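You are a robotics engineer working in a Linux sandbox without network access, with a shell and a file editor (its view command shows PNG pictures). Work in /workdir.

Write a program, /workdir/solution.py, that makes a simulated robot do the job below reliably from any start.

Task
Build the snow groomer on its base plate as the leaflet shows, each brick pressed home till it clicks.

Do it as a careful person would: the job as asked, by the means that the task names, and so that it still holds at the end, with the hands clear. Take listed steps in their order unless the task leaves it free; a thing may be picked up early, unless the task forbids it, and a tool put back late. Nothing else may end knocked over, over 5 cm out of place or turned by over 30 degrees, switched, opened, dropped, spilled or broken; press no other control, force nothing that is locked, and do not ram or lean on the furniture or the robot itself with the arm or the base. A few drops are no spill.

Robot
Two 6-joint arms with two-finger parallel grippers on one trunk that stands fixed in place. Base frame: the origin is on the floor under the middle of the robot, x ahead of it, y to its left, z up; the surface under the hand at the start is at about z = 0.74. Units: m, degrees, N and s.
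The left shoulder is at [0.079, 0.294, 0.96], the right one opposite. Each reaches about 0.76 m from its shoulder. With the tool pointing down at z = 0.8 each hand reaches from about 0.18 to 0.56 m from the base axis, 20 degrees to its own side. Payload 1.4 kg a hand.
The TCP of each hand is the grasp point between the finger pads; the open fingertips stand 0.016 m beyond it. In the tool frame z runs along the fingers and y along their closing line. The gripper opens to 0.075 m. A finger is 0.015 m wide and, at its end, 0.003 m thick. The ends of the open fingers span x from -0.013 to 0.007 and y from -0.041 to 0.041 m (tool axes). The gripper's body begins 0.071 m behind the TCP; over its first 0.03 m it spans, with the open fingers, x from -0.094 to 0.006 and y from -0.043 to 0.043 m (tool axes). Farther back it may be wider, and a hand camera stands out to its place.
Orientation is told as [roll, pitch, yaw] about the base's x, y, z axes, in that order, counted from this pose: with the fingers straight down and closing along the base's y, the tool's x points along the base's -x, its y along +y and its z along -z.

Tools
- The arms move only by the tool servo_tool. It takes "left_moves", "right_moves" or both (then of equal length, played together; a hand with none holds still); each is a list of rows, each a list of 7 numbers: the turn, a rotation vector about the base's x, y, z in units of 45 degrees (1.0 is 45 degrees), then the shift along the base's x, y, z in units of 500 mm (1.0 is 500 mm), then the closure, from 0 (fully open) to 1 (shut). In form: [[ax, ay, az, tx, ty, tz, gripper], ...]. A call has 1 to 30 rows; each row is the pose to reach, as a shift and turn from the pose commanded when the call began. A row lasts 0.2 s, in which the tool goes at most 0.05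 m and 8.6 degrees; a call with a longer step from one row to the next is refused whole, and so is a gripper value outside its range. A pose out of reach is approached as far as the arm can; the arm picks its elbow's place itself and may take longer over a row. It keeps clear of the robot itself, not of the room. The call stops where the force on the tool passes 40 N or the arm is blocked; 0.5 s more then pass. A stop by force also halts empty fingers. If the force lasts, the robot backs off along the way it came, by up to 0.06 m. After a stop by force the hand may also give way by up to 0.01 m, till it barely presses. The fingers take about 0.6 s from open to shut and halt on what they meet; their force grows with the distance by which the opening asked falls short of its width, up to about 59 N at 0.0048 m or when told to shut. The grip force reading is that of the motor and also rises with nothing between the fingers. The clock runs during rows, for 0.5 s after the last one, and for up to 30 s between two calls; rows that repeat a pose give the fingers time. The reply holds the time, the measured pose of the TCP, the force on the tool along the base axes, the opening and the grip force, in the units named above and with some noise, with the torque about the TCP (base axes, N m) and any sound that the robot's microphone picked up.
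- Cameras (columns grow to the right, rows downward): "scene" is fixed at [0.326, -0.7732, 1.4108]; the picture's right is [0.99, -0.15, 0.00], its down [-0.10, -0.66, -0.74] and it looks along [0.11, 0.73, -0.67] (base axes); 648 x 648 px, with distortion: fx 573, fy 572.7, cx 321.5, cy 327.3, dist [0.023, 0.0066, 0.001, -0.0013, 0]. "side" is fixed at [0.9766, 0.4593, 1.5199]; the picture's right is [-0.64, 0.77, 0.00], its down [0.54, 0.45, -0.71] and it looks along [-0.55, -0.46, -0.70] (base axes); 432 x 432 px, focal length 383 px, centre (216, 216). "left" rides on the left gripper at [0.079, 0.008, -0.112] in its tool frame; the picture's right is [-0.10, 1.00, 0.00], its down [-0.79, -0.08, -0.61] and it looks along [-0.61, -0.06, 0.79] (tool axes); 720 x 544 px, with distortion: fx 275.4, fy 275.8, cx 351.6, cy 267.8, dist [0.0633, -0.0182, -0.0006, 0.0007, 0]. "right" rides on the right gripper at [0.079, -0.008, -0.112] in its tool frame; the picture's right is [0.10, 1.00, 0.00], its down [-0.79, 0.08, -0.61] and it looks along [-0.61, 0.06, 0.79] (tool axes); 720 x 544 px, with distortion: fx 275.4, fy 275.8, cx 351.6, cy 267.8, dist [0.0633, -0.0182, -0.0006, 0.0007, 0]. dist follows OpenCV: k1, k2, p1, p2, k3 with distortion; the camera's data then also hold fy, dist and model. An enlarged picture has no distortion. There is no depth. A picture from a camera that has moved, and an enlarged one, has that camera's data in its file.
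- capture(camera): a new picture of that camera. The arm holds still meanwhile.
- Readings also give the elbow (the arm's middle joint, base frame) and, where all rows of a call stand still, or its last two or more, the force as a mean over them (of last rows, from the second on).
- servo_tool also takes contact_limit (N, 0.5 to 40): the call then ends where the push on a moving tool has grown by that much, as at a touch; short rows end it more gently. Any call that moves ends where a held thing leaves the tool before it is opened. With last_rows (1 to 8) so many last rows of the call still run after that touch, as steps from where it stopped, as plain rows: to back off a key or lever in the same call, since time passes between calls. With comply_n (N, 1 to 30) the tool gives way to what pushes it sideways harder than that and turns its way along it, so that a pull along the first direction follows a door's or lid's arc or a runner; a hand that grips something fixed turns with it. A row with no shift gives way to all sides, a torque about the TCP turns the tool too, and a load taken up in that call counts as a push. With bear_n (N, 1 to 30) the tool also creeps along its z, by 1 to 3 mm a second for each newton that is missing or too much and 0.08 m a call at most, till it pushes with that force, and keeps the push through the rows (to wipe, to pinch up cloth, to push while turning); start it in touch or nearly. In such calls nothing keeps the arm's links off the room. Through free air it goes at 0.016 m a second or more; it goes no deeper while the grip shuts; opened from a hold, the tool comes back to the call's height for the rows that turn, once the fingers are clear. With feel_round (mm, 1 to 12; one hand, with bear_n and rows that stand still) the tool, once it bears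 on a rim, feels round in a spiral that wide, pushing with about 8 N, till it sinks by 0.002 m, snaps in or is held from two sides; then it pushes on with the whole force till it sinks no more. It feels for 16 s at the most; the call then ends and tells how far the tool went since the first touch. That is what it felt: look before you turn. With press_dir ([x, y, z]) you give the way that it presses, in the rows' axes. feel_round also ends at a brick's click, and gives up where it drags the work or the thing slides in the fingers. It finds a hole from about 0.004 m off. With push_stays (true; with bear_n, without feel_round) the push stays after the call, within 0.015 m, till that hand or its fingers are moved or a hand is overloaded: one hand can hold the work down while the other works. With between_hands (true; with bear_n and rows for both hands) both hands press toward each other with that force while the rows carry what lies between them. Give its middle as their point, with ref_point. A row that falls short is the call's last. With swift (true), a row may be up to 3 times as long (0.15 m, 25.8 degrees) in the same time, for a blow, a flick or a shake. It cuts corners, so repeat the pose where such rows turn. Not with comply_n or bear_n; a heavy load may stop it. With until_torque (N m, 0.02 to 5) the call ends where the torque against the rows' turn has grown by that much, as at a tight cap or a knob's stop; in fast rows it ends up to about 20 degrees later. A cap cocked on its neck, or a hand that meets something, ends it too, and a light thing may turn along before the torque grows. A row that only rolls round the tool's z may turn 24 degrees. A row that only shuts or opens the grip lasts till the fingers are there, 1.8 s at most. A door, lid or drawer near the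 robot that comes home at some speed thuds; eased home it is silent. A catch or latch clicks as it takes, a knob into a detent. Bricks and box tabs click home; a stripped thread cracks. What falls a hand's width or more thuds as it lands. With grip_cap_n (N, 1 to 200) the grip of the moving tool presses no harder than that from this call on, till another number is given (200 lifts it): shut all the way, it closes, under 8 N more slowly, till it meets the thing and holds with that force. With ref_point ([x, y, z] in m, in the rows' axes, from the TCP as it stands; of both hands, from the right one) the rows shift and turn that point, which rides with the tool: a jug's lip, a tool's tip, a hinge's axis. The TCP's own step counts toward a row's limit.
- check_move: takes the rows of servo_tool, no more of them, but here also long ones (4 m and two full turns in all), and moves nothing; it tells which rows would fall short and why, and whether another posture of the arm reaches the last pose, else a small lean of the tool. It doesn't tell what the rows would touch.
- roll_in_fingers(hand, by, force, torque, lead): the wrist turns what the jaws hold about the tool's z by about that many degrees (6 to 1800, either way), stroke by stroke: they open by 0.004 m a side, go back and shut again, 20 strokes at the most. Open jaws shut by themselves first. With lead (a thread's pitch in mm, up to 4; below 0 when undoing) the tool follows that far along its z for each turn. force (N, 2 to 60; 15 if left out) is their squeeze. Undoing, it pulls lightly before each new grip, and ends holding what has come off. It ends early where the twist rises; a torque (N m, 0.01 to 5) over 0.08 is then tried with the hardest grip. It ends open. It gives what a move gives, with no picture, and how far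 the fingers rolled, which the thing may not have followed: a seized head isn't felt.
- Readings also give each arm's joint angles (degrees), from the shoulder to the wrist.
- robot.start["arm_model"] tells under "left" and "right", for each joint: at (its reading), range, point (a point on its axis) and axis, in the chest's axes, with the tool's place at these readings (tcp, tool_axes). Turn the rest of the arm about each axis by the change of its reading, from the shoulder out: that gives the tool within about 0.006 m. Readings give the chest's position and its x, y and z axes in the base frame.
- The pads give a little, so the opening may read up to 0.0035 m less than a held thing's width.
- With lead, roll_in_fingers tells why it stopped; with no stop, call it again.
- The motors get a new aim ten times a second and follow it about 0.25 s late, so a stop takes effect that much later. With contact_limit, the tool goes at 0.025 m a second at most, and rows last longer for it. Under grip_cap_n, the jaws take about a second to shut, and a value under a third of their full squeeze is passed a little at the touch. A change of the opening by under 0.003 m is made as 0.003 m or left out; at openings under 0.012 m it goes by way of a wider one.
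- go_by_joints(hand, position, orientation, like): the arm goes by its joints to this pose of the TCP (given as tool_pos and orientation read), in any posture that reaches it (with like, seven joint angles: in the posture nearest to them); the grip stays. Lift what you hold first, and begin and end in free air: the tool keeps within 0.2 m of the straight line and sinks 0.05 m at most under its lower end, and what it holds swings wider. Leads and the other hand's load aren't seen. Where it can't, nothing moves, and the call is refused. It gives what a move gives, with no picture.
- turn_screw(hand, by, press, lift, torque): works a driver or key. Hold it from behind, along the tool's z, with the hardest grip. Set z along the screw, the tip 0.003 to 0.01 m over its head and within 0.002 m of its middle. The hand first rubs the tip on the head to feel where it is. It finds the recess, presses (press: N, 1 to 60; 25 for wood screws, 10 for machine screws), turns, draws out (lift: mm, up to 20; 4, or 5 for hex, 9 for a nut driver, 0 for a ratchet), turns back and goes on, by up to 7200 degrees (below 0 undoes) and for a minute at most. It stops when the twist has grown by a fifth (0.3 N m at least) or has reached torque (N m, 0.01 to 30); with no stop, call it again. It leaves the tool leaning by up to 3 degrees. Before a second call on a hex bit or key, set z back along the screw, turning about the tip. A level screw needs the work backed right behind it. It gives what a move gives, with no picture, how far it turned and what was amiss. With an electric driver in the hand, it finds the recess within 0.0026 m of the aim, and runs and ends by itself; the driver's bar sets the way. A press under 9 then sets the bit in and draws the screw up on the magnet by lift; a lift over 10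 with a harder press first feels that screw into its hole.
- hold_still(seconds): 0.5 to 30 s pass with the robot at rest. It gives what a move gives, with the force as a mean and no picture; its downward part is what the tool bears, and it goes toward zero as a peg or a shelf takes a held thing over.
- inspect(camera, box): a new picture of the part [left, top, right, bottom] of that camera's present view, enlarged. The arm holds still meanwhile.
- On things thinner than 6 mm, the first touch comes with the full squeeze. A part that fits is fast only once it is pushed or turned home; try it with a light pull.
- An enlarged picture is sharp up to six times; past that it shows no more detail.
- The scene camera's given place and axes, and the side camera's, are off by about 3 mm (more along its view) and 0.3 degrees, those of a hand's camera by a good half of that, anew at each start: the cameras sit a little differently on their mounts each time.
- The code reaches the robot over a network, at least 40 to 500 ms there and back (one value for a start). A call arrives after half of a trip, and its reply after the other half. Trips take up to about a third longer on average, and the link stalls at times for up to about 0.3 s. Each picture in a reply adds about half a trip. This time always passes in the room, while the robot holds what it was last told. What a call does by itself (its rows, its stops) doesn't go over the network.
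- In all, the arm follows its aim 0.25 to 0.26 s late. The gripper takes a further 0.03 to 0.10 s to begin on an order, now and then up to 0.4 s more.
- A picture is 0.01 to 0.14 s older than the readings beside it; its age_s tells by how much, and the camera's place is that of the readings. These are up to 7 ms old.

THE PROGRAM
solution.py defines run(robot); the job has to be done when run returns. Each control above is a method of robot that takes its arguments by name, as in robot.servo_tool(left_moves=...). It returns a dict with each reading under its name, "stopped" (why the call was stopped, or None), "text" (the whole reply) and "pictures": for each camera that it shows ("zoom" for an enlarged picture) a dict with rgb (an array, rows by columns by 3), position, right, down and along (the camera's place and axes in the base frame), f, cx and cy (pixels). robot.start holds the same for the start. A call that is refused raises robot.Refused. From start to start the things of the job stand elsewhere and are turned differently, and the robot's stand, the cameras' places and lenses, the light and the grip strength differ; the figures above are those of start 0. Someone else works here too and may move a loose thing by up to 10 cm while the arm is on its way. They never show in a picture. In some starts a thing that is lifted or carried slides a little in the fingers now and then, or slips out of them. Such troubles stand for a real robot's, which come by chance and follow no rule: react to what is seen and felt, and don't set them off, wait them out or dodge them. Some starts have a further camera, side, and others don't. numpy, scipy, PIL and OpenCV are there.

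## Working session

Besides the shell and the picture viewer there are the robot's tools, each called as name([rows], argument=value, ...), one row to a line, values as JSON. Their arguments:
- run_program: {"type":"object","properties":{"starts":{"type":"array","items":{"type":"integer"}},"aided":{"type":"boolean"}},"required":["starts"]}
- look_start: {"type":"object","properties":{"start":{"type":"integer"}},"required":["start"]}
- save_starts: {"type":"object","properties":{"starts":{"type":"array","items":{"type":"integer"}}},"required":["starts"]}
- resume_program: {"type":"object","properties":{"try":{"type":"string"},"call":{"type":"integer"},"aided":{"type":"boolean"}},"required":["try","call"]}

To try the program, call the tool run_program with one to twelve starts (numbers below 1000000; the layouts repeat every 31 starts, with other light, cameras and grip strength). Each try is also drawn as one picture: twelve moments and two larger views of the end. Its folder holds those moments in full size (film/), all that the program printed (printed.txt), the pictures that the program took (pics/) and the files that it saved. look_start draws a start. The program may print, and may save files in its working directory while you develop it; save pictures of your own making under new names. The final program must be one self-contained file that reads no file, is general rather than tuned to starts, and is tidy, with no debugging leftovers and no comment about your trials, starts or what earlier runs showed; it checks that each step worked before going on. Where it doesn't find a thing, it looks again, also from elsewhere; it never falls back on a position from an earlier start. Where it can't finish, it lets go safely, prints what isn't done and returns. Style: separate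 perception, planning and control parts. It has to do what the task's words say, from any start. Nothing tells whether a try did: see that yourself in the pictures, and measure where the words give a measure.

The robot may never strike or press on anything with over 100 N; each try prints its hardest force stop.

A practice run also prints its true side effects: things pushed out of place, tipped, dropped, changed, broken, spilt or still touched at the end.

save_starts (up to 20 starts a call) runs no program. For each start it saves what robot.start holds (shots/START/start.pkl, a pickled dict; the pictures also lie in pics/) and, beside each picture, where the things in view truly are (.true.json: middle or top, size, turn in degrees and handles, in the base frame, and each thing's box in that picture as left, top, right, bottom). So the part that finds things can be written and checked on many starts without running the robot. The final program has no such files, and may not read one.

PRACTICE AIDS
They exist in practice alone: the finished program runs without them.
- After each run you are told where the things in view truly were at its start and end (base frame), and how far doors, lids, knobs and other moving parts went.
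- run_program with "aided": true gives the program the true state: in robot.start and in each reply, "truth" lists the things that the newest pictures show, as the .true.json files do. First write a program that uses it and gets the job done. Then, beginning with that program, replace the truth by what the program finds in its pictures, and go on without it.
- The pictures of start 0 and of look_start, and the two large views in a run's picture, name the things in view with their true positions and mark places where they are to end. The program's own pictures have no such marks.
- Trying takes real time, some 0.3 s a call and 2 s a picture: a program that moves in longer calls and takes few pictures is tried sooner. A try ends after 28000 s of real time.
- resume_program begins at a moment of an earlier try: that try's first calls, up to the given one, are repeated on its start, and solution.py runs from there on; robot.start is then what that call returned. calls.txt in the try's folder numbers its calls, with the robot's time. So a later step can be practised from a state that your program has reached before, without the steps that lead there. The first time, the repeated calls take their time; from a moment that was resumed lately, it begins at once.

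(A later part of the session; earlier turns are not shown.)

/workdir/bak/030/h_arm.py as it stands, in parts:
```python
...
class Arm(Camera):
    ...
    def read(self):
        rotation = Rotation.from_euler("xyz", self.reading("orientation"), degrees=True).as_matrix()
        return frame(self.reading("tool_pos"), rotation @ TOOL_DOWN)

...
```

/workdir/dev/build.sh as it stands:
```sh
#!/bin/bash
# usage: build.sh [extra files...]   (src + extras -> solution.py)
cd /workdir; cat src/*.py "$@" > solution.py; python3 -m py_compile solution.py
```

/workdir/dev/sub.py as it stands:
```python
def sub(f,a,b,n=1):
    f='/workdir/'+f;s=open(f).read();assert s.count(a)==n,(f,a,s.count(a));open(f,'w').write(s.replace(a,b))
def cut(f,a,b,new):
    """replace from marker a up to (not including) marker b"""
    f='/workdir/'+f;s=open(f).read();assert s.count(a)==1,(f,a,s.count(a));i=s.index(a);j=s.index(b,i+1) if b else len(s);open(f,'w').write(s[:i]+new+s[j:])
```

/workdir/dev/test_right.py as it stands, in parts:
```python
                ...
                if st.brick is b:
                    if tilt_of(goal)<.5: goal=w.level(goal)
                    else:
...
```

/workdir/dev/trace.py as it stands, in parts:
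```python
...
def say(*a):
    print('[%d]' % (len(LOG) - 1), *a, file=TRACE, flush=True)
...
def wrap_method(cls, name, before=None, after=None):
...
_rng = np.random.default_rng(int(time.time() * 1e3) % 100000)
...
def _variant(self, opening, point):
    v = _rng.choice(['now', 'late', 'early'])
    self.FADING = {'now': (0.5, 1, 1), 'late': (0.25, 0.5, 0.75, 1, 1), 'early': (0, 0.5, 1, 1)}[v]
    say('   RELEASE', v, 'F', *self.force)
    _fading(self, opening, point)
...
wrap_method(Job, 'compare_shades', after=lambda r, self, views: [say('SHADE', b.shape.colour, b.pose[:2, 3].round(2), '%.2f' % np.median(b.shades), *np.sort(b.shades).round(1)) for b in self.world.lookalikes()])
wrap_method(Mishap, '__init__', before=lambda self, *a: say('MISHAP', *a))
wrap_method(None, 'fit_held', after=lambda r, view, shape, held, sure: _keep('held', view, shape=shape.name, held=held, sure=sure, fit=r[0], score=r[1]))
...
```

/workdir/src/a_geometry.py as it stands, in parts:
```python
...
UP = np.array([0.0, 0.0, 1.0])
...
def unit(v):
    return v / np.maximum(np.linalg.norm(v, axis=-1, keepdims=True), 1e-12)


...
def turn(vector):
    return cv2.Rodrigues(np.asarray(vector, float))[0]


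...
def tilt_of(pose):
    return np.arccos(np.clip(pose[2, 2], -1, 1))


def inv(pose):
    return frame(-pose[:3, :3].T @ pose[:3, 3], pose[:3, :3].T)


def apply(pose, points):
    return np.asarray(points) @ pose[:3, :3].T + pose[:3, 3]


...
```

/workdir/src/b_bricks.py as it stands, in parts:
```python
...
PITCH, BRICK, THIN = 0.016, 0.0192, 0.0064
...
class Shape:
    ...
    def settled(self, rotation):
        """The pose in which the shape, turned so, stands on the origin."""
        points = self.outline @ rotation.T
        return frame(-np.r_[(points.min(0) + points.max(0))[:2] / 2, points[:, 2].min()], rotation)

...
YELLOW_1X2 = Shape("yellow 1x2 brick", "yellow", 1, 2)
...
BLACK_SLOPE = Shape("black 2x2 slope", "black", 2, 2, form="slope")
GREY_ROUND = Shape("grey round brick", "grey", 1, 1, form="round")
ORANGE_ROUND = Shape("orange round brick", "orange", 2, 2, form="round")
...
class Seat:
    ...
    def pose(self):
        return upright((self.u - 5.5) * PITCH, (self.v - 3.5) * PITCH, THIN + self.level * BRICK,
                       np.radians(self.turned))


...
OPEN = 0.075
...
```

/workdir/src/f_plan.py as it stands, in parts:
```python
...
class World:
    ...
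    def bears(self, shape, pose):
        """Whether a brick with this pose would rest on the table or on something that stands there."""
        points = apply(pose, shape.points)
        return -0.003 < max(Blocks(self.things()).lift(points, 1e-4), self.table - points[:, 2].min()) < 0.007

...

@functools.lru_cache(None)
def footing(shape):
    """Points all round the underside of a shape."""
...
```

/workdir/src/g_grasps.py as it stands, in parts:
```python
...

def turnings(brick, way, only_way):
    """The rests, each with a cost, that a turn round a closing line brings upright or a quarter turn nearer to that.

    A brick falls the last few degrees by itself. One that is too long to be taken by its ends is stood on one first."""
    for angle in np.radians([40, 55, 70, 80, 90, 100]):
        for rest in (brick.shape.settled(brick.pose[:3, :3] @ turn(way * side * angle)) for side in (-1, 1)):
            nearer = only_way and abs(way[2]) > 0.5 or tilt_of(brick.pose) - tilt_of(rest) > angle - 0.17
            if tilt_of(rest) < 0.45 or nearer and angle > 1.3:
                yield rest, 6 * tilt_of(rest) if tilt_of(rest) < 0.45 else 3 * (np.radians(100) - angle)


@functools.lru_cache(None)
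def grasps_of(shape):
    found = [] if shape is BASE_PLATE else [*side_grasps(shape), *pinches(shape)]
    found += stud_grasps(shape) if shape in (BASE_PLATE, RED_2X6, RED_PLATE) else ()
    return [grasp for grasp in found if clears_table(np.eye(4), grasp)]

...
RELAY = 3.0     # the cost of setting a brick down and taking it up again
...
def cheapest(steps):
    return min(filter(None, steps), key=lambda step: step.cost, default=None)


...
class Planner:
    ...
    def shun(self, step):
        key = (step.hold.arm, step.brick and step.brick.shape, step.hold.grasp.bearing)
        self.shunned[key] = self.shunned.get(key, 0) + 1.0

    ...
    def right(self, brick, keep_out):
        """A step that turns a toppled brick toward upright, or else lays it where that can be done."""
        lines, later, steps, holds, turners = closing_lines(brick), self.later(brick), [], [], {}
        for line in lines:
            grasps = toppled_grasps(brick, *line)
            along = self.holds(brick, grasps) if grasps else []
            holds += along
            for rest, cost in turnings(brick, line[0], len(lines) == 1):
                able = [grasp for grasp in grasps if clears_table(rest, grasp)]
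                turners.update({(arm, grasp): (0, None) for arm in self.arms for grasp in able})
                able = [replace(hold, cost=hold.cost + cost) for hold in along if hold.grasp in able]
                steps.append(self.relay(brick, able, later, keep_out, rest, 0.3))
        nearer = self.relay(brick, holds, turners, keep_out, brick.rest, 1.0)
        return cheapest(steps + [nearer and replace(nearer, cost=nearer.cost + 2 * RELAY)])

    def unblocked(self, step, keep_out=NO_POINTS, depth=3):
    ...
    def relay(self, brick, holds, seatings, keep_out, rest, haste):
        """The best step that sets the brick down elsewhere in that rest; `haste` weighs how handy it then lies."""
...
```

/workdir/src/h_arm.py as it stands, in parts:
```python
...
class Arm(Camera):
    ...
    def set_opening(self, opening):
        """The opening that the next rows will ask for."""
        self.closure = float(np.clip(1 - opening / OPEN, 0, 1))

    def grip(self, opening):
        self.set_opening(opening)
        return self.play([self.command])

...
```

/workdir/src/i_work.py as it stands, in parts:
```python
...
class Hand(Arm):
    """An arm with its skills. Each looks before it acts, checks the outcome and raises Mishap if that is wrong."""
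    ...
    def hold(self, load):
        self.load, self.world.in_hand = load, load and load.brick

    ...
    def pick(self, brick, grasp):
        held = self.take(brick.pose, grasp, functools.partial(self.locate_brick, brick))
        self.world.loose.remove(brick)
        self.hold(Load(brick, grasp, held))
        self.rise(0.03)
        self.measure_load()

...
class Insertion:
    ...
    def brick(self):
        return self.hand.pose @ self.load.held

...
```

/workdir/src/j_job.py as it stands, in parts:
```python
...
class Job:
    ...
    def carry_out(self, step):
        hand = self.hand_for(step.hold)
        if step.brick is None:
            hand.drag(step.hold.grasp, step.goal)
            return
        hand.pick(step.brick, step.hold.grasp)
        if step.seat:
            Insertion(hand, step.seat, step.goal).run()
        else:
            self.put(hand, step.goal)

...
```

```bash
cd /workdir && cat > /tmp/e.py <<'E'
exec(open('/workdir/dev/sub.py').read())
cut('src/g_grasps.py','def turnings(','@functools.lru_cache(None)\ndef grasps_of','''def turnings(brick, way, only_way):
    """The rests, each with a cost, from which a brick that is turned round a closing line falls upright or stays on a side.

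    A brick that is too long to be taken by its ends has to be stood on one first."""
    for angle in np.radians([40, 55, 70, 80, 90, 100, 110]):
        for rest in (brick.shape.settled(brick.pose[:3, :3] @ turn(way * side * angle)) for side in (-1, 1)):
            corners, weight = apply(rest, brick.shape.corners), apply(rest, UP * 0.65 * brick.shape.height)
            overhang = (weight - corners[corners[:, 2].argmin()])[:2] @ unit(rest[:2, 2])
            further = only_way and abs(way[2]) > 0.5 or tilt_of(brick.pose) > 2.0
            if tilt_of(rest) < 0.1 or tilt_of(rest) < 1.4 and overhang < -0.0025:
                yield rest, 4 * tilt_of(rest)
            elif further and 1.5 < tilt_of(rest) < 1.8 and brick.shape.height > THIN:
                yield rest, RELAY + 4 * abs(tilt_of(rest) - np.pi / 2) + 100 * weight[2]


''')
sub('src/f_plan.py','return -0.003 < max(Blocks','return -0.005 < max(Blocks')
sub('src/j_job.py','''        hand.pick(step.brick, step.hold.grasp)
''','''        if step.brick.toppled:
            self.planner.shun(step)     # should it fall back, another way is tried
        hand.pick(step.brick, step.hold.grasp)
''')
E
python3 /tmp/e.py; python3 dev/test_right.py 3 > /tmp/r1.txt 2>&1 & python3 dev/test_right.py 25 > /tmp/r2.txt 2>&1; wait; cat /tmp/r1.txt /tmp/r2.txt; cat dev/release.py; grep -h "force on the tool passed\|force stop\|~ .*40" runs/033_*/trace.txt | cut -c1-200 | head -20
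```

```text
3 yellow 2x4 slope    r0.57 90 r-40>50:0 (1s) | 90 r45>45:90 r0>55:35 r-15>55:20 (2s) | 90 r53>-37:0 (1s) | 90 r30>30:90 r-27>53:10 (1s) | 139 r-35>-35:139 r0>0:139 r0>0:139 r0>0:139 r0>0:139 r0>0:139 (2s)
3 grey 2x4 brick      r0.30 90 l30>-40:20 (1s) | 90 l30>-40:20 (1s) | 180 l0>0:180 l-27>53:100 l-15>55:20 (7s)
3 black 2x2 slope     r0.38 90 r-15>55:20 (1s) | 90 r-27>53:10 (1s) | 90 r53>-37:0 (1s) | 90 r-27>53:10 (1s) | 139 r0>0:139 r0>0:139 r0>0:139 r0>0:139 r0>0:139 r0>0:139 (3s)
3 black 2x4 brick     r0.56 90 r30>30:90 r-27>53:10 (1s) | 90 r30>30:90 r-27>53:10 (1s) | 180 r30>30:180 r0>0:180 r0>0:180 r0>0:180 r0>0:180 r0>0:180 (9s)
3 red 2x6 brick       r0.57 90 l30>30:90 l0>0:90 l0>0:90 l0>0:90 l0>0:90 l0>0:90 (8s) | 90 l30>30:90 l0>-40:50 l-15>55:20 (1s) | 180 l30>30:180 l0>0:180 l0>0:180 l0>0:180 l0>0:180 l0>0:180 (3s)
3 yellow 1x2 brick    r0.41 90 l53>-37:0 (1s) | 90 l53>-37:0 (1s) | 180 l-35>55:90 l-27>53:10 (4s)
3 white 2x4 brick     r0.27 90 l-15>55:20 (1s) | 90 l-15>55:20 (1s) | 180 l0>0:180 l0>0:180 l0>0:180 l0>0:180 l0>0:180 l0>0:180 (13s)
3 red 2x4 slope       r0.38 90 r-15>55:20 (0s) | 90 r-15>55:20 (1s) | 90 r-27>53:10 (1s) | 90 r45>-35:10 (1s) | 139 r0>0:139 r0>0:139 r0>0:139 r0>0:139 r0>0:139 r0>0:139 (2s)
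3 red 2x4 plate       r0.52 90 r45>-35:10 (1s) | 90 r15>-40:35 r-15>55:20 (2s) | 180 STUCK (0s)
3 orange round brick  r0.34 90 l45>-35:10 (2s) | 90 l-15>55:20 (2s) | 90 l-27>53:10 (2s) | 180 l-35>55:90 l-15>55:20 (7s)
3 grey round brick    r0.32 90 r-27>53:10 (2s) | 180 r0>0:180 r0>0:180 r0>0:180 r0>0:180 r0>0:180 r0>0:180 (41s)
25 yellow 2x4 slope    r0.50 90 r15>15:90 r-27>53:10 (1s) | 90 r15>55:50 r-27>53:10 (1s) | 90 r15>15:90 r-27>53:10 (1s) | 90 r-27>53:10 (1s) | 139 r15>15:139 r0>0:139 r0>0:139 r0>0:139 r0>0:139 r0>0:139 (2s)
25 grey 2x4 brick      r0.29 90 l53>-37:0 (1s) | 90 l30>-40:20 (1s) | 180 l0>0:180 l0>0:180 l0>0:180 l0>0:180 l0>0:180 l0>0:180 (14s)
25 black 2x2 slope     r0.59 90 r30>30:90 r-27>53:10 (1s) | 90 r30>30:90 r-27>53:10 (1s) | 90 r45>45:90 r0>55:35 r-27>53:10 (2s) | 90 r30>30:90 r-27>53:10 (1s) | 139 r30>30:139 r0>0:139 r0>0:139 r0>0:139 r0>0:139 r0>0:139 (3s)
25 black 2x4 brick     r0.46 90 r53>-37:0 (1s) | 90 r0>55:35 r-27>53:10 (1s) | 180 r0>0:180 r0>0:180 r0>0:180 r0>0:180 r0>0:180 r0>0:180 (7s)
25 red 2x6 brick       r0.52 90 r45>45:90 l-15>-15:90 l-15>-15:90 l-15>-15:90 l-15>-15:90 l-15>-15:90 (7s) | 90 r53>-37:0 (1s) | 180 l30>30:180 l-15>-15:180 l-15>-15:180 l-15>-15:180 l-15>-15:180 l-15>-15:180 (3s)
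25 yellow 1x2 brick    r0.41 90 l30>-40:20 (1s) | 90 l45>-35:10 (1s) | 180 l0>0:180 l0>0:180 l0>0:180 l0>0:180 l0>0:180 l0>0:180 (12s)
25 white 2x4 brick     r0.40 90 l-40>50:0 (1s) | 90 r53>-37:0 (1s) | 180 l0>0:180 l0>0:180 l0>0:180 l0>0:180 l0>0:180 l0>0:180 (11s)
25 red 2x4 slope       r0.52 90 r45>-35:10 (1s) | 90 r45>-35:10 (1s) | 90 r15>15:90 r-15>55:20 (1s) | 90 r15>55:50 r-27>53:10 (1s) | 139 r0>0:139 r0>0:139 r0>0:139 r0>0:139 r0>0:139 r0>0:139 (2s)
25 red 2x4 plate       r0.35 90 r-15>40:35 r-27>53:10 (2s) | 90 r45>-35:10 (1s) | 180 STUCK (0s)
25 orange round brick  r0.31 90 l-15>55:20 (1s) | 90 l-15>55:20 (1s) | 90 l-15>55:20 (1s) | 180 l0>0:180 l0>0:180 l0>0:180 l0>0:180 l0>0:180 l0>0:180 (24s)
25 grey round brick    r0.59 90 l50>50:90 l-27>53:10 (2s) | 180 l53>53:180 l-40>50:90 l-15>55:20 (9s)
import glob,re,sys,collections
S=collections.defaultdict(list)
for f in sorted(sum((glob.glob('/workdir/runs/%s_*/trace.txt'%r) for r in sys.argv[1:]),[])):
    txt=open(f).read()
    for p in re.split(r'(?=\[\d+\] STEP )',txt):
        m=re.match(r'\[(\d+)\] STEP BUILD (.*) (left|right)',p)
        if not m or 'RELEASE' not in p: continue
        before,after=p.split('RELEASE ')[:2]
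        v=after.split()[0];F=float(after.split('\n')[0].split()[-1])
        body=after.split('DONE')[0]
        S[v].append(('pop' in body,F,'limit' in body))
        if 'pop' in body or 'limit' in body: print(f.split('/')[-2],m[1],m[2],v,F,' | '.join(l.split('] ')[-1].strip()[:60] for l in body.split('\n')[1:5]))
for v,x in S.items(): print(v,len(x),'pops',sum(a for a,_,_ in x),'stops',sum(c for _,_,c in x))
[277]       ~ {} the force on the tool passed its limit at 40 N (the readings are from after the stop)
[252]       ~ {} the force on the tool passed its limit at 40 N (the readings are from after the stop)
[685]       ~ {} the force on the tool passed its limit at 40 N (the readings are from after the stop)
[590]       ~ {} the force on the tool passed its limit at 40 N (the readings are from after the stop)
[215]       ~ {} the force on the tool passed its limit at 40 N (the readings are from after the stop)
[471]       ~ {} the force on the tool passed its limit at 43 N (the readings are from after the stop)
[777]       ~ {} the force on the tool passed its limit at 40 N (the readings are from after the stop)
[546]       ~ {} the force on the tool passed its limit at 43 N (the readings are from after the stop) heard: click
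```

```bash
cd /workdir && cat > /tmp/e.py <<'E'
exec(open('/workdir/dev/sub.py').read())
sub('src/g_grasps.py','''            corners, weight = apply(rest, brick.shape.corners), apply(rest, UP * 0.65 * brick.shape.height)
''','''            corners, weight = apply(rest, brick.shape.corners), apply(rest, 1.25 * brick.shape.corners.mean(0))
''')
sub('src/g_grasps.py','overhang < -0.0025','overhang < -0.0015')
sub('src/g_grasps.py','yield rest, RELAY + 4 * abs(tilt_of(rest) - np.pi / 2) + 100 * weight[2]','yield rest, 2 * RELAY + 4 * abs(tilt_of(rest) - np.pi / 2) + 100 * weight[2]')
sub('src/g_grasps.py','''        nearer = self.relay(brick, holds, turners, keep_out, brick.rest, 1.0)
        return cheapest(steps + [nearer and replace(nearer, cost=nearer.cost + 2 * RELAY)])
''','''        step = cheapest(steps)
        if step and not step.hold.blockers:
            return step
        nearer = self.relay(brick, holds, turners, keep_out, brick.rest, 1.0)
        return nearer if nearer and not (step and nearer.hold.blockers) else step
''')
sub('dev/test_right.py','if tilt_of(goal)<.5:','if tilt_of(goal)<1.45:')
E
python3 /tmp/e.py; python3 dev/test_right.py 3 > /tmp/r1.txt 2>&1 & python3 dev/test_right.py 25 > /tmp/r2.txt 2>&1; wait; cat /tmp/r1.txt /tmp/r2.txt; python3 dev/release.py 033
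```

```text
3 yellow 2x4 slope    r0.57 90 r-40>50:0 (1s) | 90 r45>45:90 r0>55:35 (1s) | 90 r53>-37:0 (1s) | 90 r30>30:90 r-27>53:10 (1s) | 139 r-35>55:49 (0s)
3 grey 2x4 brick      r0.30 90 l30>-40:20 (1s) | 90 l30>-40:20 (1s) | 180 l-27>53:100 l-15>55:20 (4s)
3 black 2x2 slope     r0.38 90 r-15>55:20 (1s) | 90 r-27>53:10 (1s) | 90 r53>-37:0 (1s) | 90 r-27>53:10 (1s) | 139 r53>-37:49 (1s)
3 black 2x4 brick     r0.56 90 r30>30:90 r-27>53:10 (1s) | 90 r30>30:90 r-27>53:10 (1s) | 180 r50>-40:90 r-27>53:10 (1s)
3 red 2x6 brick       r0.57 90 l50>-40:90 l30>-40:20 (1s) | 90 l30>30:90 l0>-40:50 (1s) | 180 l53>-57:70 (0s)
3 yellow 1x2 brick    r0.41 90 l53>-37:0 (1s) | 90 l53>-37:0 (1s) | 180 l-35>55:90 l-27>53:10 (4s)
3 white 2x4 brick     r0.27 90 l-15>55:20 (1s) | 90 l-15>55:20 (1s) | 180 l-35>55:90 l-15>55:20 (3s)
3 red 2x4 slope       r0.38 90 r-15>55:20 (1s) | 90 r-15>55:20 (1s) | 90 r-27>53:10 (1s) | 90 r45>-35:10 (1s) | 139 r15>-25:99 r-40>50:0 (1s)
3 red 2x4 plate       r0.52 90 r45>-35:10 (1s) | 90 r15>-40:35 (1s) | 180 r53>-47:80 (0s)
3 orange round brick  r0.34 90 l45>-35:10 (2s) | 90 l-15>55:20 (2s) | 90 l-27>53:10 (2s) | 180 l-35>55:90 l-15>55:20 (7s)
3 grey round brick    r0.32 90 r-27>53:10 (2s) | 180 r-35>45:100 l-27>53:10 (8s)
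25 yellow 2x4 slope    r0.50 90 r15>55:50 (0s) | 90 r15>55:50 (0s) | 90 r15>55:50 (0s) | 90 r-27>53:10 (1s) | 139 r15>55:99 r0>55:35 (1s)
25 grey 2x4 brick      r0.29 90 l53>-37:0 (1s) | 90 l30>-40:20 (1s) | 180 l53>-37:90 l-40>50:0 (3s)
25 black 2x2 slope     r0.59 90 r30>30:90 r-27>53:10 (1s) | 90 r30>30:90 r-27>53:10 (1s) | 90 r45>45:90 r0>55:35 (1s) | 90 r30>30:90 r-15>40:35 (1s) | 139 r53>-37:49 (0s)
25 black 2x4 brick     r0.46 90 r53>-37:0 (1s) | 90 r0>55:35 (0s) | 180 r-27>53:100 r-15>55:20 (1s)
25 red 2x6 brick       r0.52 90 r50>-5:90 r53>-37:0 (1s) | 90 r53>-37:0 (0s) | 180 l30>-50:100 l-15>-15:90 l-15>55:20 (1s)
25 yellow 1x2 brick    r0.41 90 l30>-40:20 (1s) | 90 l45>-35:10 (1s) | 180 r53>-27:100 r-27>53:10 (2s)
25 white 2x4 brick     r0.40 90 l-40>50:0 (1s) | 90 r53>-37:0 (1s) | 180 r-35>55:90 l-27>53:10 (2s)
25 red 2x4 slope       r0.52 90 r45>-35:10 (1s) | 90 r45>-35:10 (1s) | 90 r15>55:50 (0s) | 90 r15>55:50 (0s) | 139 r50>-40:49 (0s)
25 red 2x4 plate       r0.35 90 r-15>40:35 (1s) | 90 r45>-35:10 (1s) | 180 r53>-47:80 (0s)
25 orange round brick  r0.31 90 l-15>55:20 (1s) | 90 l-15>55:20 (1s) | 90 l-15>55:20 (1s) | 180 r53>-37:90 r-27>53:10 (5s)
25 grey round brick    r0.59 90 l50>50:90 l-27>53:10 (2s) | 180 l53>-27:100 l-27>53:10 (5s)
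033_start149 254 black 2x4 brick now 18.7 ~ {} the force on the tool passed its limit at 40 N (the rea | model 0.72 -1.2 -0.5 -0.3 -0.7 0.2 0.4 | 
033_start151 223 black 2x2 slope now 16.4 ~ {} the force on the tool passed its limit at 40 N (the rea | model 0.80 -0.6 -2.2 -1.4 -0.1 0.1 -0.2 | 
033_start152 635 grey round brick late 17.4 ~ {} the force on the tool passed its limit at 40 N (the rea | model 0.75 2.3 -0.6 -0.3 -0.1 0.5 0.3 | 
033_start153 547 white 2x4 brick early 35.6 press 12 F 2.2 -0.1 15.9 T 0.01 0.0 0.08 | ~ {} the force on the tool passed its limit at 40 N (the rea | model 0.77 -1.9 -4.0 -1.0 0.2 0.1 -0.0 | 
033_start154 192 black 2x2 slope now 13.9 ~ {} the force on the tool passed its limit at 40 N (the rea | model 0.80 -0.5 -3.8 -1.1 -0.1 -0.1 -0.2 | 
033_start154 756 orange round brick early 18.7 ~ {} the force on the tool passed its limit at 40 N (the rea | model 0.76 2.2 2.3 -0.4 -0.1 -0.0 0.9 | 
033_start155 510 white 2x4 brick now 31.8 ~ {}  heard: pop | press 12 F -4.9 2.4 16.0 T -0.66 -0.67 0.06 | model 0.74 -3.4 -8.6 0.5 -0.2 0.7 -0.2 | 
033_start156 513 white 2x4 brick early 14.8 ~ {}  left hand out of reach, approached as far as the arm c | model 0.76 -0.4 -3.3 -1.5 0.1 -0.2 -0.0 | 
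now 31 pops 1 stops 3
late 32 pops 0 stops 1
early 49 pops 1 stops 2
```

```bash
cd /workdir && cat > exp/slips.py <<'E'


# ---- dev bench: lets carried bricks fall at random moments
_drops = [0]
_move = Hand.move
def _leaky(self, *goals, **options):
    if self.load and len(goals) > 2 and _drops[0] < 4:
        small = self.load.brick.shape in (YELLOW_1X2, GREY_ROUND, BLACK_SLOPE, ORANGE_ROUND)
        if _rng.uniform() < (0.3 if small else 0.08):
            _drops[0] += 1
            k = int(_rng.integers(1, len(goals) + 1))
            _move(self, *goals[:k], **options)
            say('FORCED DROP', self.load.brick.shape, k, len(goals), 'from plate', (inv(self.world.plate) @ self.pose @ self.load.held)[:3, 3].round(3))
            self.grip(min(OPEN, self.load.grasp.width + .006))
            self.set_opening(0)
            return _move(self, *(goals[k:k + 1] or [self.pose]), **options) and self.grip(0)
    return _move(self, *goals, **options)
Hand.move = _leaky
E
python3 - <<'E'
exec(open('/workdir/dev/sub.py').read())
sub('dev/trace.py',"""v = _rng.choice(['now', 'late', 'early'])""","""v = _rng.choice(['full', 'most', 'half'])""")
sub('dev/trace.py',"""{'now': (0.5, 1, 1), 'late': (0.25, 0.5, 0.75, 1, 1), 'early': (0, 0.5, 1, 1)}""","""{'full': (1, 1, 1), 'most': (0.7, 1, 1), 'half': (0.5, 1, 1)}""")
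sub('dev/trace.py',"""wrap_method(Mishap""","""wrap_method(Planner, 'right', after=lambda r, self, brick, keep_out: say('RIGHT', brick.shape, 'tilt %.0f' % np.degrees(tilt_of(brick.pose)), r and 'to %.0f, blockers %d' % (np.degrees(tilt_of(r.goal)), len(r.hold.blockers))))
wrap_method(Mishap""")
E
dev/build.sh dev/trace.py exp/slips.py
```

```text
(no output)
```

run_program(starts=[24,1,3,5,13,16,19,26], aided=true)

```text
start 24: the program ran to its end; ended at 279 s after 152 calls; force stops 0; side effects: none; picture: runs/035_start24/film.png
truly, at the start (base frame, m): light blue base plate middle [0.594, -0.045, 0.745], turned -24.0 degrees; yellow two-by-four sloped brick middle [0.768, -0.321, 0.752], turned -123.0 degrees; grey two-by-four brick middle [0.446, 0.242, 0.752], turned -102.0 degrees; black two-by-two sloped brick middle [0.501, -0.258, 0.752], turned -58.0 degrees; black two-by-two sloped brick middle [0.563, -0.177, 0.752], turned 180.0 degrees; black two-by-four brick middle [0.637, -0.258, 0.752], turned 49.0 degrees; black two-by-four brick middle [0.398, 0.107, 0.752], turned -99.0 degrees; red two-by-six brick middle [0.69, 0.315, 0.752], turned -140.0 degrees; yellow one-by-two brick middle [0.481, 0.086, 0.752], turned -158.0 degrees; yellow one-by-two brick middle [0.657, 0.221, 0.752], turned 120.0 degrees; red two-by-six brick middle [0.426, -0.043, 0.752], turned -62.0 degrees; white two-by-four brick middle [0.506, 0.209, 0.752], turned -93.0 degrees; red two-by-four sloped brick middle [0.469, -0.192, 0.752], turned -88.0 degrees; red two-by-four building plate middle [0.437, -0.444, 0.745], turned 14.0 degrees; orange round brick middle [0.538, 0.331, 0.752], turned -60.0 degrees; grey round brick middle [0.41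, 0.357, 0.752], turned 41.0 degrees
truly, at the end (base frame, m): light blue base plate middle [0.511, 0.186, 0.745], turned -89.0 degrees; yellow two-by-four sloped brick middle [0.768, -0.321, 0.752], turned -123.0 degrees; grey two-by-four brick middle [0.51, 0.266, 0.758], turned -179.0 degrees; black two-by-two sloped brick middle [0.501, -0.258, 0.752], turned -58.0 degrees; black two-by-two sloped brick middle [0.563, -0.177, 0.752], turned 180.0 degrees; black two-by-four brick middle [0.637, -0.258, 0.752], turned 49.0 degrees; black two-by-four brick middle [0.398, 0.107, 0.752], turned -99.0 degrees; red two-by-six brick middle [0.69, 0.315, 0.752], turned -140.0 degrees; yellow one-by-two brick middle [0.57, 0.41, 0.752], turned -180.0 degrees; yellow one-by-two brick middle [0.657, 0.221, 0.752], turned 120.0 degrees; red two-by-six brick middle [0.426, -0.043, 0.752], turned -62.0 degrees; white two-by-four brick middle [0.55, 0.47, 0.752], turned -59.0 degrees; red two-by-four sloped brick middle [0.469, -0.192, 0.752], turned -88.0 degrees; red two-by-four building plate middle [0.437, -0.444, 0.745], turned 14.0 degrees; orange round brick middle [0.538, 0.331, 0.752], turned -60.0 degrees; grey round brick middle [0.41, 0.357, 0.752], turned 41.0 degrees
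no way on is seen
no way on is seen
not done: the yellow 2x4 slope of step 2
not done: the black 2x2 slope of step 3
not done: the black 2x2 slope of step 3
not done: the black 2x4 brick of step 4
not done: the black 2x4 brick of step 4
not done: the yellow 1x2 brick of step 5
not done: the yellow 1x2 brick of step 5
not done: the red 2x6 brick of step 5
not done: the red 2x6 brick of step 6
not done: the white 2x4 brick of step 7
not done: the red 2x4 plate of step 8
not done: the red 2x4 slope of step 8
not done: the grey round brick of step 9
not done: the orange round brick of step 9

start 1: the program ran to its end; ended at 1625 s after 801 calls; force stops 0; side effects: none; picture: runs/035_start1/film.png
truly, at the start (base frame, m): light blue base plate middle [0.447, -0.015, 0.745], turned 5.0 degrees; yellow two-by-four sloped brick middle [0.556, -0.213, 0.752], turned -1.0 degrees; grey two-by-four brick middle [0.538, 0.189, 0.752], turned -146.0 degrees; black two-by-two sloped brick middle [0.408, -0.467, 0.752], turned 164.0 degrees; black two-by-two sloped brick middle [0.386, -0.274, 0.752], turned -128.0 degrees; black two-by-four brick middle [0.623, -0.385, 0.752], turned -131.0 degrees; black two-by-four brick middle [0.433, 0.214, 0.752], turned -95.0 degrees; red two-by-six brick middle [0.493, 0.464, 0.752], turned -130.0 degrees; yellow one-by-two brick middle [0.533, -0.123, 0.752], turned -160.0 degrees; yellow one-by-two brick middle [0.729, 0.257, 0.752], turned -78.0 degrees; red two-by-six brick middle [0.409, -0.197, 0.752], turned -153.0 degrees; white two-by-four brick middle [0.615, 0.097, 0.752], turned 60.0 degrees; red two-by-four sloped brick middle [0.655, -0.147, 0.752], turned -23.0 degrees; red two-by-four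 building plate middle [0.623, -0.509, 0.745], turned 99.0 degrees; orange round brick middle [0.514, 0.095, 0.752], turned 9.0 degrees; grey round brick middle [0.374, 0.092, 0.752], turned 125.0 degrees
truly, at the end (base frame, m): light blue base plate middle [0.441, -0.019, 0.745], turned 75.0 degrees; yellow two-by-four sloped brick middle [0.42, -0.097, 0.758], turned -105.0 degrees; grey two-by-four brick middle [0.465, 0.074, 0.758], turned 165.0 degrees; black two-by-two sloped brick middle [0.401, -0.042, 0.758], turned -105.0 degrees; black two-by-two sloped brick middle [0.463, -0.058, 0.758], turned -105.0 degrees; black two-by-four brick middle [0.476, -0.012, 0.758], turned 75.0 degrees; black two-by-four brick middle [0.414, 0.004, 0.758], turned 75.0 degrees; red two-by-six brick middle [0.449, 0.012, 0.777], turned 165.0 degrees; yellow one-by-two brick middle [0.403, -0.034, 0.778], turned 165.0 degrees; yellow one-by-two brick middle [0.465, -0.051, 0.777], turned 165.0 degrees; red two-by-six brick middle [0.441, -0.019, 0.777], turned 165.0 degrees; white two-by-four brick middle [0.441, -0.019, 0.796], turned 165.0 degrees; red two-by-four sloped brick middle [0.449, 0.012, 0.797], turned 75.0 degrees; red two-by-four building plate middle [0.441, -0.019, 0.809], turned 165.0 degrees; orange round brick middle [0.44, -0.019, 0.822], turned -15.0 degrees; grey round brick middle [0.423, 0.01, 0.816], turned 19.0 degrees
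the black 2x2 slope slipped out of the right hand
the black 2x2 slope slipped out of the right hand
the black 2x2 slope slipped out of the right hand
the black 2x4 brick slipped out of the right hand

start 3: the program ran to its end; ended at 1342 s after 739 calls; force stops 0; side effects: none; picture: runs/035_start3/film.png
truly, at the start (base frame, m): light blue base plate middle [0.432, -0.115, 0.745], turned 111.0 degrees; yellow two-by-four sloped brick middle [0.612, -0.445, 0.752], turned -164.0 degrees; grey two-by-four brick middle [0.34, 0.2, 0.752], turned -97.0 degrees; black two-by-two sloped brick middle [0.42, -0.413, 0.752], turned 24.0 degrees; black two-by-two sloped brick middle [0.378, -0.336, 0.752], turned 153.0 degrees; black two-by-four brick middle [0.581, -0.1, 0.752], turned -30.0 degrees; black two-by-four brick middle [0.57, 0.118, 0.752], turned 30.0 degrees; red two-by-six brick middle [0.623, 0.234, 0.752], turned -84.0 degrees; yellow one-by-two brick middle [0.39, 0.063, 0.752], turned -9.0 degrees; yellow one-by-two brick middle [0.353, 0.129, 0.752], turned 162.0 degrees; red two-by-six brick middle [0.63, -0.328, 0.752], turned -32.0 degrees; white two-by-four brick middle [0.328, 0.306, 0.752], turned -121.0 degrees; red two-by-four sloped brick middle [0.385, -0.495, 0.752], turned 133.0 degrees; red two-by-four building plate middle [0.497, -0.573, 0.745], turned -70.0 degrees; orange round brick middle [0.397, 0.265, 0.752], turned 77.0 degrees; grey round brick middle [0.292, -0.086, 0.752], turned 132.0 degrees
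truly, at the end (base frame, m): light blue base plate middle [0.434, -0.116, 0.745], turned 109.0 degrees; yellow two-by-four sloped brick middle [0.46, -0.192, 0.758], turned -71.0 degrees; grey two-by-four brick middle [0.408, -0.04, 0.758], turned -161.0 degrees; black two-by-two sloped brick middle [0.414, -0.157, 0.758], turned -71.0 degrees; black two-by-two sloped brick middle [0.475, -0.136, 0.758], turned -71.0 degrees; black two-by-four brick middle [0.459, -0.09, 0.758], turned -71.0 degrees; black two-by-four brick middle [0.398, -0.111, 0.758], turned 109.0 degrees; red two-by-six brick middle [0.434, -0.116, 0.777], turned 19.0 degrees; yellow one-by-two brick middle [0.472, -0.128, 0.777], turned 19.0 degrees; yellow one-by-two brick middle [0.411, -0.149, 0.777], turned 19.0 degrees; red two-by-six brick middle [0.494, -0.198, 0.771], turned 154.0 degrees; white two-by-four brick middle [0.328, 0.306, 0.752], turned -121.0 degrees; red two-by-four sloped brick middle [0.385, -0.495, 0.752], turned 133.0 degrees; red two-by-four building plate middle [0.497, -0.573, 0.745], turned -70.0 degrees; orange round brick middle [0.397, 0.265, 0.752], turned 77.0 degrees; grey round brick middle [0.292, -0.086, 0.752], turned 132.0 degrees
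the black 2x2 slope isn't where it was
the black 2x4 brick slipped out of the left hand
the red 2x6 brick slipped out of the right hand
the red 2x6 brick isn't where it was
no way on is seen
no way on is seen
not done: the red 2x6 brick of step 6
not done: the white 2x4 brick of step 7
not done: the red 2x4 plate of step 8
not done: the red 2x4 slope of step 8
not done: the grey round brick of step 9
not done: the orange round brick of step 9

start 5: the program ran to its end; ended at 1107 s after 539 calls; force stops 0; side effects: none; picture: runs/035_start5/film.png
truly, at the start (base frame, m): light blue base plate middle [0.489, -0.115, 0.745], turned 94.0 degrees; yellow two-by-four sloped brick middle [0.431, -0.476, 0.752], turned -101.0 degrees; grey two-by-four brick middle [0.339, 0.3, 0.752], turned -15.0 degrees; black two-by-two sloped brick middle [0.709, -0.389, 0.752], turned 18.0 degrees; black two-by-two sloped brick middle [0.474, -0.348, 0.752], turned -5.0 degrees; black two-by-four brick middle [0.66, -0.313, 0.752], turned 117.0 degrees; black two-by-four brick middle [0.436, 0.045, 0.752], turned -96.0 degrees; red two-by-six brick middle [0.421, 0.213, 0.752], turned -127.0 degrees; yellow one-by-two brick middle [0.381, 0.01, 0.752], turned 18.0 degrees; yellow one-by-two brick middle [0.602, 0.057, 0.752], turned 160.0 degrees; red two-by-six brick middle [0.329, -0.411, 0.752], turned 79.0 degrees; white two-by-four brick middle [0.544, 0.325, 0.752], turned 114.0 degrees; red two-by-four sloped brick middle [0.605, -0.508, 0.752], turned 147.0 degrees; red two-by-four building plate middle [0.392, -0.302, 0.745], turned 24.0 degrees; orange round brick middle [0.357, -0.237, 0.752], turned -121.0 degrees; grey round brick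 middle [0.486, 0.057, 0.752], turned 63.0 degrees
truly, at the end (base frame, m): light blue base plate middle [0.458, -0.13, 0.745], turned 105.0 degrees; yellow two-by-four sloped brick middle [0.478, -0.208, 0.758], turned -75.0 degrees; grey two-by-four brick middle [0.438, -0.053, 0.758], turned -165.0 degrees; black two-by-two sloped brick middle [0.497, -0.153, 0.758], turned -75.0 degrees; black two-by-two sloped brick middle [0.435, -0.17, 0.758], turned -75.0 degrees; black two-by-four brick middle [0.485, -0.107, 0.758], turned 105.0 degrees; black two-by-four brick middle [0.423, -0.123, 0.758], turned -75.0 degrees; red two-by-six brick middle [0.421, 0.213, 0.752], turned -127.0 degrees; yellow one-by-two brick middle [0.433, -0.162, 0.777], turned 15.0 degrees; yellow one-by-two brick middle [0.466, -0.143, 0.758], turned -74.0 degrees; red two-by-six brick middle [0.329, -0.411, 0.752], turned 79.0 degrees; white two-by-four brick middle [0.544, 0.325, 0.752], turned 114.0 degrees; red two-by-four sloped brick middle [0.605, -0.508, 0.752], turned 147.0 degrees; red two-by-four building plate middle [0.392, -0.302, 0.745], turned 24.0 degrees; orange round brick middle [0.357, -0.237, 0.752], turned -121.0 degrees; grey round brick middle [0.486, 0.057, 0.752], turned 63.0 degrees
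the right hand touched something on its way down
the yellow 1x2 brick slipped out of the right hand
the yellow 1x2 brick slipped out of the right hand
the yellow 1x2 brick isn't where it was
no way on is seen
no way on is seen
not done: the yellow 1x2 brick of step 5
not done: the red 2x6 brick of step 5
not done: the red 2x6 brick of step 6
not done: the white 2x4 brick of step 7
not done: the red 2x4 plate of step 8
not done: the red 2x4 slope of step 8
not done: the grey round brick of step 9
not done: the orange round brick of step 9

start 13: the program ran to its end; ended at 1406 s after 822 calls; force stops 1, the hardest at 40 N; side effects: none; picture: runs/035_start13/film.png
truly, at the start (base frame, m): light blue base plate middle [0.535, -0.019, 0.745], turned -87.0 degrees; yellow two-by-four sloped brick middle [0.405, 0.19, 0.752], turned -59.0 degrees; grey two-by-four brick middle [0.645, 0.149, 0.752], turned 6.0 degrees; black two-by-two sloped brick middle [0.399, -0.297, 0.752], turned 7.0 degrees; black two-by-two sloped brick middle [0.411, 0.009, 0.752], turned 63.0 degrees; black two-by-four brick middle [0.634, -0.411, 0.752], turned -75.0 degrees; black two-by-four brick middle [0.553, 0.229, 0.752], turned -50.0 degrees; red two-by-six brick middle [0.72, 0.253, 0.752], turned 101.0 degrees; yellow one-by-two brick middle [0.387, 0.336, 0.752], turned -157.0 degrees; yellow one-by-two brick middle [0.369, 0.083, 0.752], turned -124.0 degrees; red two-by-six brick middle [0.45, -0.214, 0.752], turned -95.0 degrees; white two-by-four brick middle [0.392, 0.453, 0.752], turned 12.0 degrees; red two-by-four sloped brick middle [0.561, -0.189, 0.752], turned 85.0 degrees; red two-by-four building plate middle [0.53, -0.305, 0.745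], turned -177.0 degrees; orange round brick middle [0.503, 0.309, 0.752], turned -46.0 degrees; grey round brick middle [0.491, 0.178, 0.752], turned -113.0 degrees
truly, at the end (base frame, m): light blue base plate middle [0.444, -0.063, 0.745], turned -76.0 degrees; yellow two-by-four sloped brick middle [0.424, 0.015, 0.758], turned 104.0 degrees; grey two-by-four brick middle [0.464, -0.14, 0.758], turned 14.0 degrees; black two-by-two sloped brick middle [0.467, -0.024, 0.758], turned 104.0 degrees; black two-by-two sloped brick middle [0.405, -0.039, 0.758], turned 104.0 degrees; black two-by-four brick middle [0.479, -0.07, 0.758], turned 104.0 degrees; black two-by-four brick middle [0.417, -0.086, 0.758], turned -76.0 degrees; red two-by-six brick middle [0.452, -0.094, 0.777], turned 14.0 degrees; yellow one-by-two brick middle [0.407, -0.047, 0.777], turned -166.0 degrees; yellow one-by-two brick middle [0.469, -0.031, 0.777], turned -166.0 degrees; red two-by-six brick middle [0.444, -0.063, 0.777], turned -166.0 degrees; white two-by-four brick middle [0.444, -0.063, 0.796], turned 14.0 degrees; red two-by-four sloped brick middle [0.452, -0.094, 0.797], turned -76.0 degrees; red two-by-four building plate middle [0.444, -0.063, 0.809], turned -166.0 degrees; orange round brick middle [0.444, -0.062, 0.822], turned -76.0 degrees; grey round brick middle [0.473, -0.08, 0.816], turned 6.0 degrees
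the yellow 1x2 brick slipped out of the left hand
the red 2x6 brick slipped out of the right hand
the red 2x6 brick slipped out of the right hand
the left hand doesn't reach far enough
the left hand doesn't reach far enough
the red 2x6 brick slipped out of the left hand

start 16: the program ran to its end; ended at 1473 s after 796 calls; force stops 0; side effects: none; picture: runs/035_start16/film.png
truly, at the start (base frame, m): light blue base plate middle [0.571, -0.23, 0.745], turned -9.0 degrees; yellow two-by-four sloped brick middle [0.515, -0.376, 0.752], turned -128.0 degrees; grey two-by-four brick middle [0.461, 0.307, 0.752], turned -38.0 degrees; black two-by-two sloped brick middle [0.651, -0.519, 0.752], turned 58.0 degrees; black two-by-two sloped brick middle [0.628, -0.371, 0.752], turned 15.0 degrees; black two-by-four brick middle [0.388, -0.275, 0.752], turned 123.0 degrees; black two-by-four brick middle [0.44, 0.085, 0.752], turned -91.0 degrees; red two-by-six brick middle [0.649, 0.219, 0.752], turned 6.0 degrees; yellow one-by-two brick middle [0.385, -0.104, 0.752], turned -7.0 degrees; yellow one-by-two brick middle [0.477, -0.014, 0.752], turned 179.0 degrees; red two-by-six brick middle [0.438, -0.517, 0.752], turned 78.0 degrees; white two-by-four brick middle [0.595, 0.053, 0.752], turned -58.0 degrees; red two-by-four sloped brick middle [0.525, -0.494, 0.752], turned 109.0 degrees; red two-by-four building plate middle [0.39, -0.169, 0.745], turned 49.0 degrees; orange round brick middle [0.45, 0.182, 0.752], turned -119.0 degrees; grey round brick middle [0.506, -0.051, 0.752], turned -22.0 degrees
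truly, at the end (base frame, m): light blue base plate middle [0.493, -0.213, 0.745], turned -60.0 degrees; yellow two-by-four sloped brick middle [0.534, -0.282, 0.758], turned -60.0 degrees; grey two-by-four brick middle [0.453, -0.144, 0.758], turned 30.0 degrees; black two-by-two sloped brick middle [0.537, -0.225, 0.758], turned -60.0 degrees; black two-by-two sloped brick middle [0.482, -0.257, 0.758], turned -60.0 degrees; black two-by-four brick middle [0.457, -0.216, 0.758], turned 120.0 degrees; black two-by-four brick middle [0.513, -0.183, 0.758], turned 120.0 degrees; red two-by-six brick middle [0.477, -0.186, 0.777], turned -150.0 degrees; yellow one-by-two brick middle [0.478, -0.25, 0.777], turned -150.0 degrees; yellow one-by-two brick middle [0.533, -0.218, 0.777], turned 30.0 degrees; red two-by-six brick middle [0.493, -0.213, 0.777], turned -150.0 degrees; white two-by-four brick middle [0.493, -0.213, 0.796], turned -150.0 degrees; red two-by-four sloped brick middle [0.477, -0.186, 0.797], turned 120.0 degrees; red two-by-four building plate middle [0.493, -0.213, 0.809], turned 30.0 degrees; orange round brick middle [0.493, -0.213, 0.822], turned -60.0 degrees; grey round brick middle [0.46, -0.205, 0.816], turned -5.0 degrees
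the grey 2x4 brick slipped out of the right hand
the grey 2x4 brick isn't where it was
the black 2x2 slope slipped out of the right hand
the black 2x2 slope slipped out of the right hand
the yellow 1x2 brick slipped out of the right hand
the right hand touched something on its way down

start 19: the program ran to its end; ended at 613 s after 273 calls; force stops 0; side effects: none; picture: runs/035_start19/film.png
truly, at the start (base frame, m): light blue base plate middle [0.631, -0.189, 0.745], turned -1.0 degrees; yellow two-by-four sloped brick middle [0.443, -0.106, 0.752], turned -20.0 degrees; grey two-by-four brick middle [0.673, 0.079, 0.752], turned 65.0 degrees; black two-by-two sloped brick middle [0.444, -0.422, 0.752], turned -168.0 degrees; black two-by-two sloped brick middle [0.732, -0.441, 0.752], turned -83.0 degrees; black two-by-four brick middle [0.437, -0.194, 0.752], turned 6.0 degrees; black two-by-four brick middle [0.438, 0.381, 0.752], turned 51.0 degrees; red two-by-six brick middle [0.513, 0.013, 0.752], turned -52.0 degrees; yellow one-by-two brick middle [0.489, 0.212, 0.752], turned 51.0 degrees; yellow one-by-two brick middle [0.476, 0.275, 0.752], turned 85.0 degrees; red two-by-six brick middle [0.438, -0.3, 0.752], turned -133.0 degrees; white two-by-four brick middle [0.639, -0.028, 0.752], turned -151.0 degrees; red two-by-four sloped brick middle [0.534, -0.432, 0.752], turned -68.0 degrees; red two-by-four building plate middle [0.487, -0.555, 0.745], turned 101.0 degrees; orange round brick middle [0.578, 0.189, 0.752], turned 132.0 degrees; grey round brick middle [0.478, 0.091, 0.752], turned -88.0 degrees
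truly, at the end (base frame, m): light blue base plate middle [0.491, -0.255, 0.745], turned -74.0 degrees; yellow two-by-four sloped brick middle [0.514, -0.331, 0.758], turned -74.0 degrees; grey two-by-four brick middle [0.469, -0.178, 0.758], turned 16.0 degrees; black two-by-two sloped brick middle [0.444, -0.351, 0.757], turned -165.0 degrees; black two-by-two sloped brick middle [0.732, -0.441, 0.752], turned -83.0 degrees; black two-by-four brick middle [0.455, -0.647, 0.752], turned 60.0 degrees; black two-by-four brick middle [0.438, 0.381, 0.752], turned 51.0 degrees; red two-by-six brick middle [0.513, 0.013, 0.752], turned -52.0 degrees; yellow one-by-two brick middle [0.489, 0.212, 0.752], turned 51.0 degrees; yellow one-by-two brick middle [0.476, 0.275, 0.752], turned 85.0 degrees; red two-by-six brick middle [0.571, -0.508, 0.752], turned 135.0 degrees; white two-by-four brick middle [0.639, -0.028, 0.752], turned -151.0 degrees; red two-by-four sloped brick middle [0.534, -0.432, 0.752], turned -68.0 degrees; red two-by-four building plate middle [0.487, -0.555, 0.745], turned 101.0 degrees; orange round brick middle [0.578, 0.189, 0.752], turned 132.0 degrees; grey round brick middle [0.478, 0.091, 0.752], turned -88.0 degrees
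the black 2x2 slope slipped out of the right hand
no way on is seen
no way on is seen
not done: the black 2x2 slope of step 3
not done: the black 2x2 slope of step 3
not done: the black 2x4 brick of step 4
not done: the black 2x4 brick of step 4
not done: the yellow 1x2 brick of step 5
not done: the yellow 1x2 brick of step 5
not done: the red 2x6 brick of step 5
not done: the red 2x6 brick of step 6
not done: the white 2x4 brick of step 7
not done: the red 2x4 plate of step 8
not done: the red 2x4 slope of step 8
not done: the grey round brick of step 9
not done: the orange round brick of step 9

start 26: the program ran to its end; ended at 1284 s after 717 calls; force stops 0; side effects: none; picture: runs/035_start26/film.png
truly, at the start (base frame, m): light blue base plate middle [0.444, -0.087, 0.745], turned -5.0 degrees; yellow two-by-four sloped brick middle [0.485, -0.546, 0.752], turned 26.0 degrees; grey two-by-four brick middle [0.54, 0.107, 0.752], turned 24.0 degrees; black two-by-two sloped brick middle [0.527, -0.26, 0.752], turned 154.0 degrees; black two-by-two sloped brick middle [0.415, -0.491, 0.752], turned -1.0 degrees; black two-by-four brick middle [0.603, -0.223, 0.752], turned -6.0 degrees; black two-by-four brick middle [0.67, -0.085, 0.752], turned 12.0 degrees; red two-by-six brick middle [0.675, 0.273, 0.752], turned 52.0 degrees; yellow one-by-two brick middle [0.399, 0.226, 0.752], turned 62.0 degrees; yellow one-by-two brick middle [0.487, 0.018, 0.752], turned 148.0 degrees; red two-by-six brick middle [0.491, -0.424, 0.752], turned 53.0 degrees; white two-by-four brick middle [0.422, 0.095, 0.752], turned -103.0 degrees; red two-by-four sloped brick middle [0.397, -0.219, 0.752], turned 124.0 degrees; red two-by-four building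 plate middle [0.585, -0.45, 0.745], turned 168.0 degrees; orange round brick middle [0.596, 0.014, 0.752], turned -31.0 degrees; grey round brick middle [0.356, 0.048, 0.752], turned -148.0 degrees
truly, at the end (base frame, m): light blue base plate middle [0.428, -0.085, 0.745], turned -7.0 degrees; yellow two-by-four sloped brick middle [0.348, -0.076, 0.758], turned 173.0 degrees; grey two-by-four brick middle [0.507, -0.095, 0.758], turned 83.0 degrees; black two-by-two sloped brick middle [0.4, -0.05, 0.758], turned 173.0 degrees; black two-by-two sloped brick middle [0.392, -0.113, 0.758], turned 173.0 degrees; black two-by-four brick middle [0.447, -0.056, 0.758], turned -7.0 degrees; black two-by-four brick middle [0.44, -0.119, 0.758], turned -7.0 degrees; red two-by-six brick middle [0.459, -0.089, 0.777], turned 83.0 degrees; yellow one-by-two brick middle [0.4, -0.114, 0.777], turned 83.0 degrees; yellow one-by-two brick middle [0.408, -0.051, 0.777], turned 83.0 degrees; red two-by-six brick middle [0.428, -0.085, 0.777], turned 83.0 degrees; white two-by-four brick middle [0.428, -0.085, 0.797], turned -97.0 degrees; red two-by-four sloped brick middle [0.459, -0.089, 0.797], turned -7.0 degrees; red two-by-four building plate middle [0.428, -0.085, 0.809], turned -97.0 degrees; orange round brick middle [0.428, -0.085, 0.822], turned -97.0 degrees; grey round brick middle [0.455, -0.065, 0.816], turned -160.0 degrees
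the yellow 2x4 slope slipped out of the right hand
the yellow 2x4 slope slipped out of the right hand
the black 2x2 slope slipped out of the right hand
the black 2x2 slope slipped out of the right hand
```

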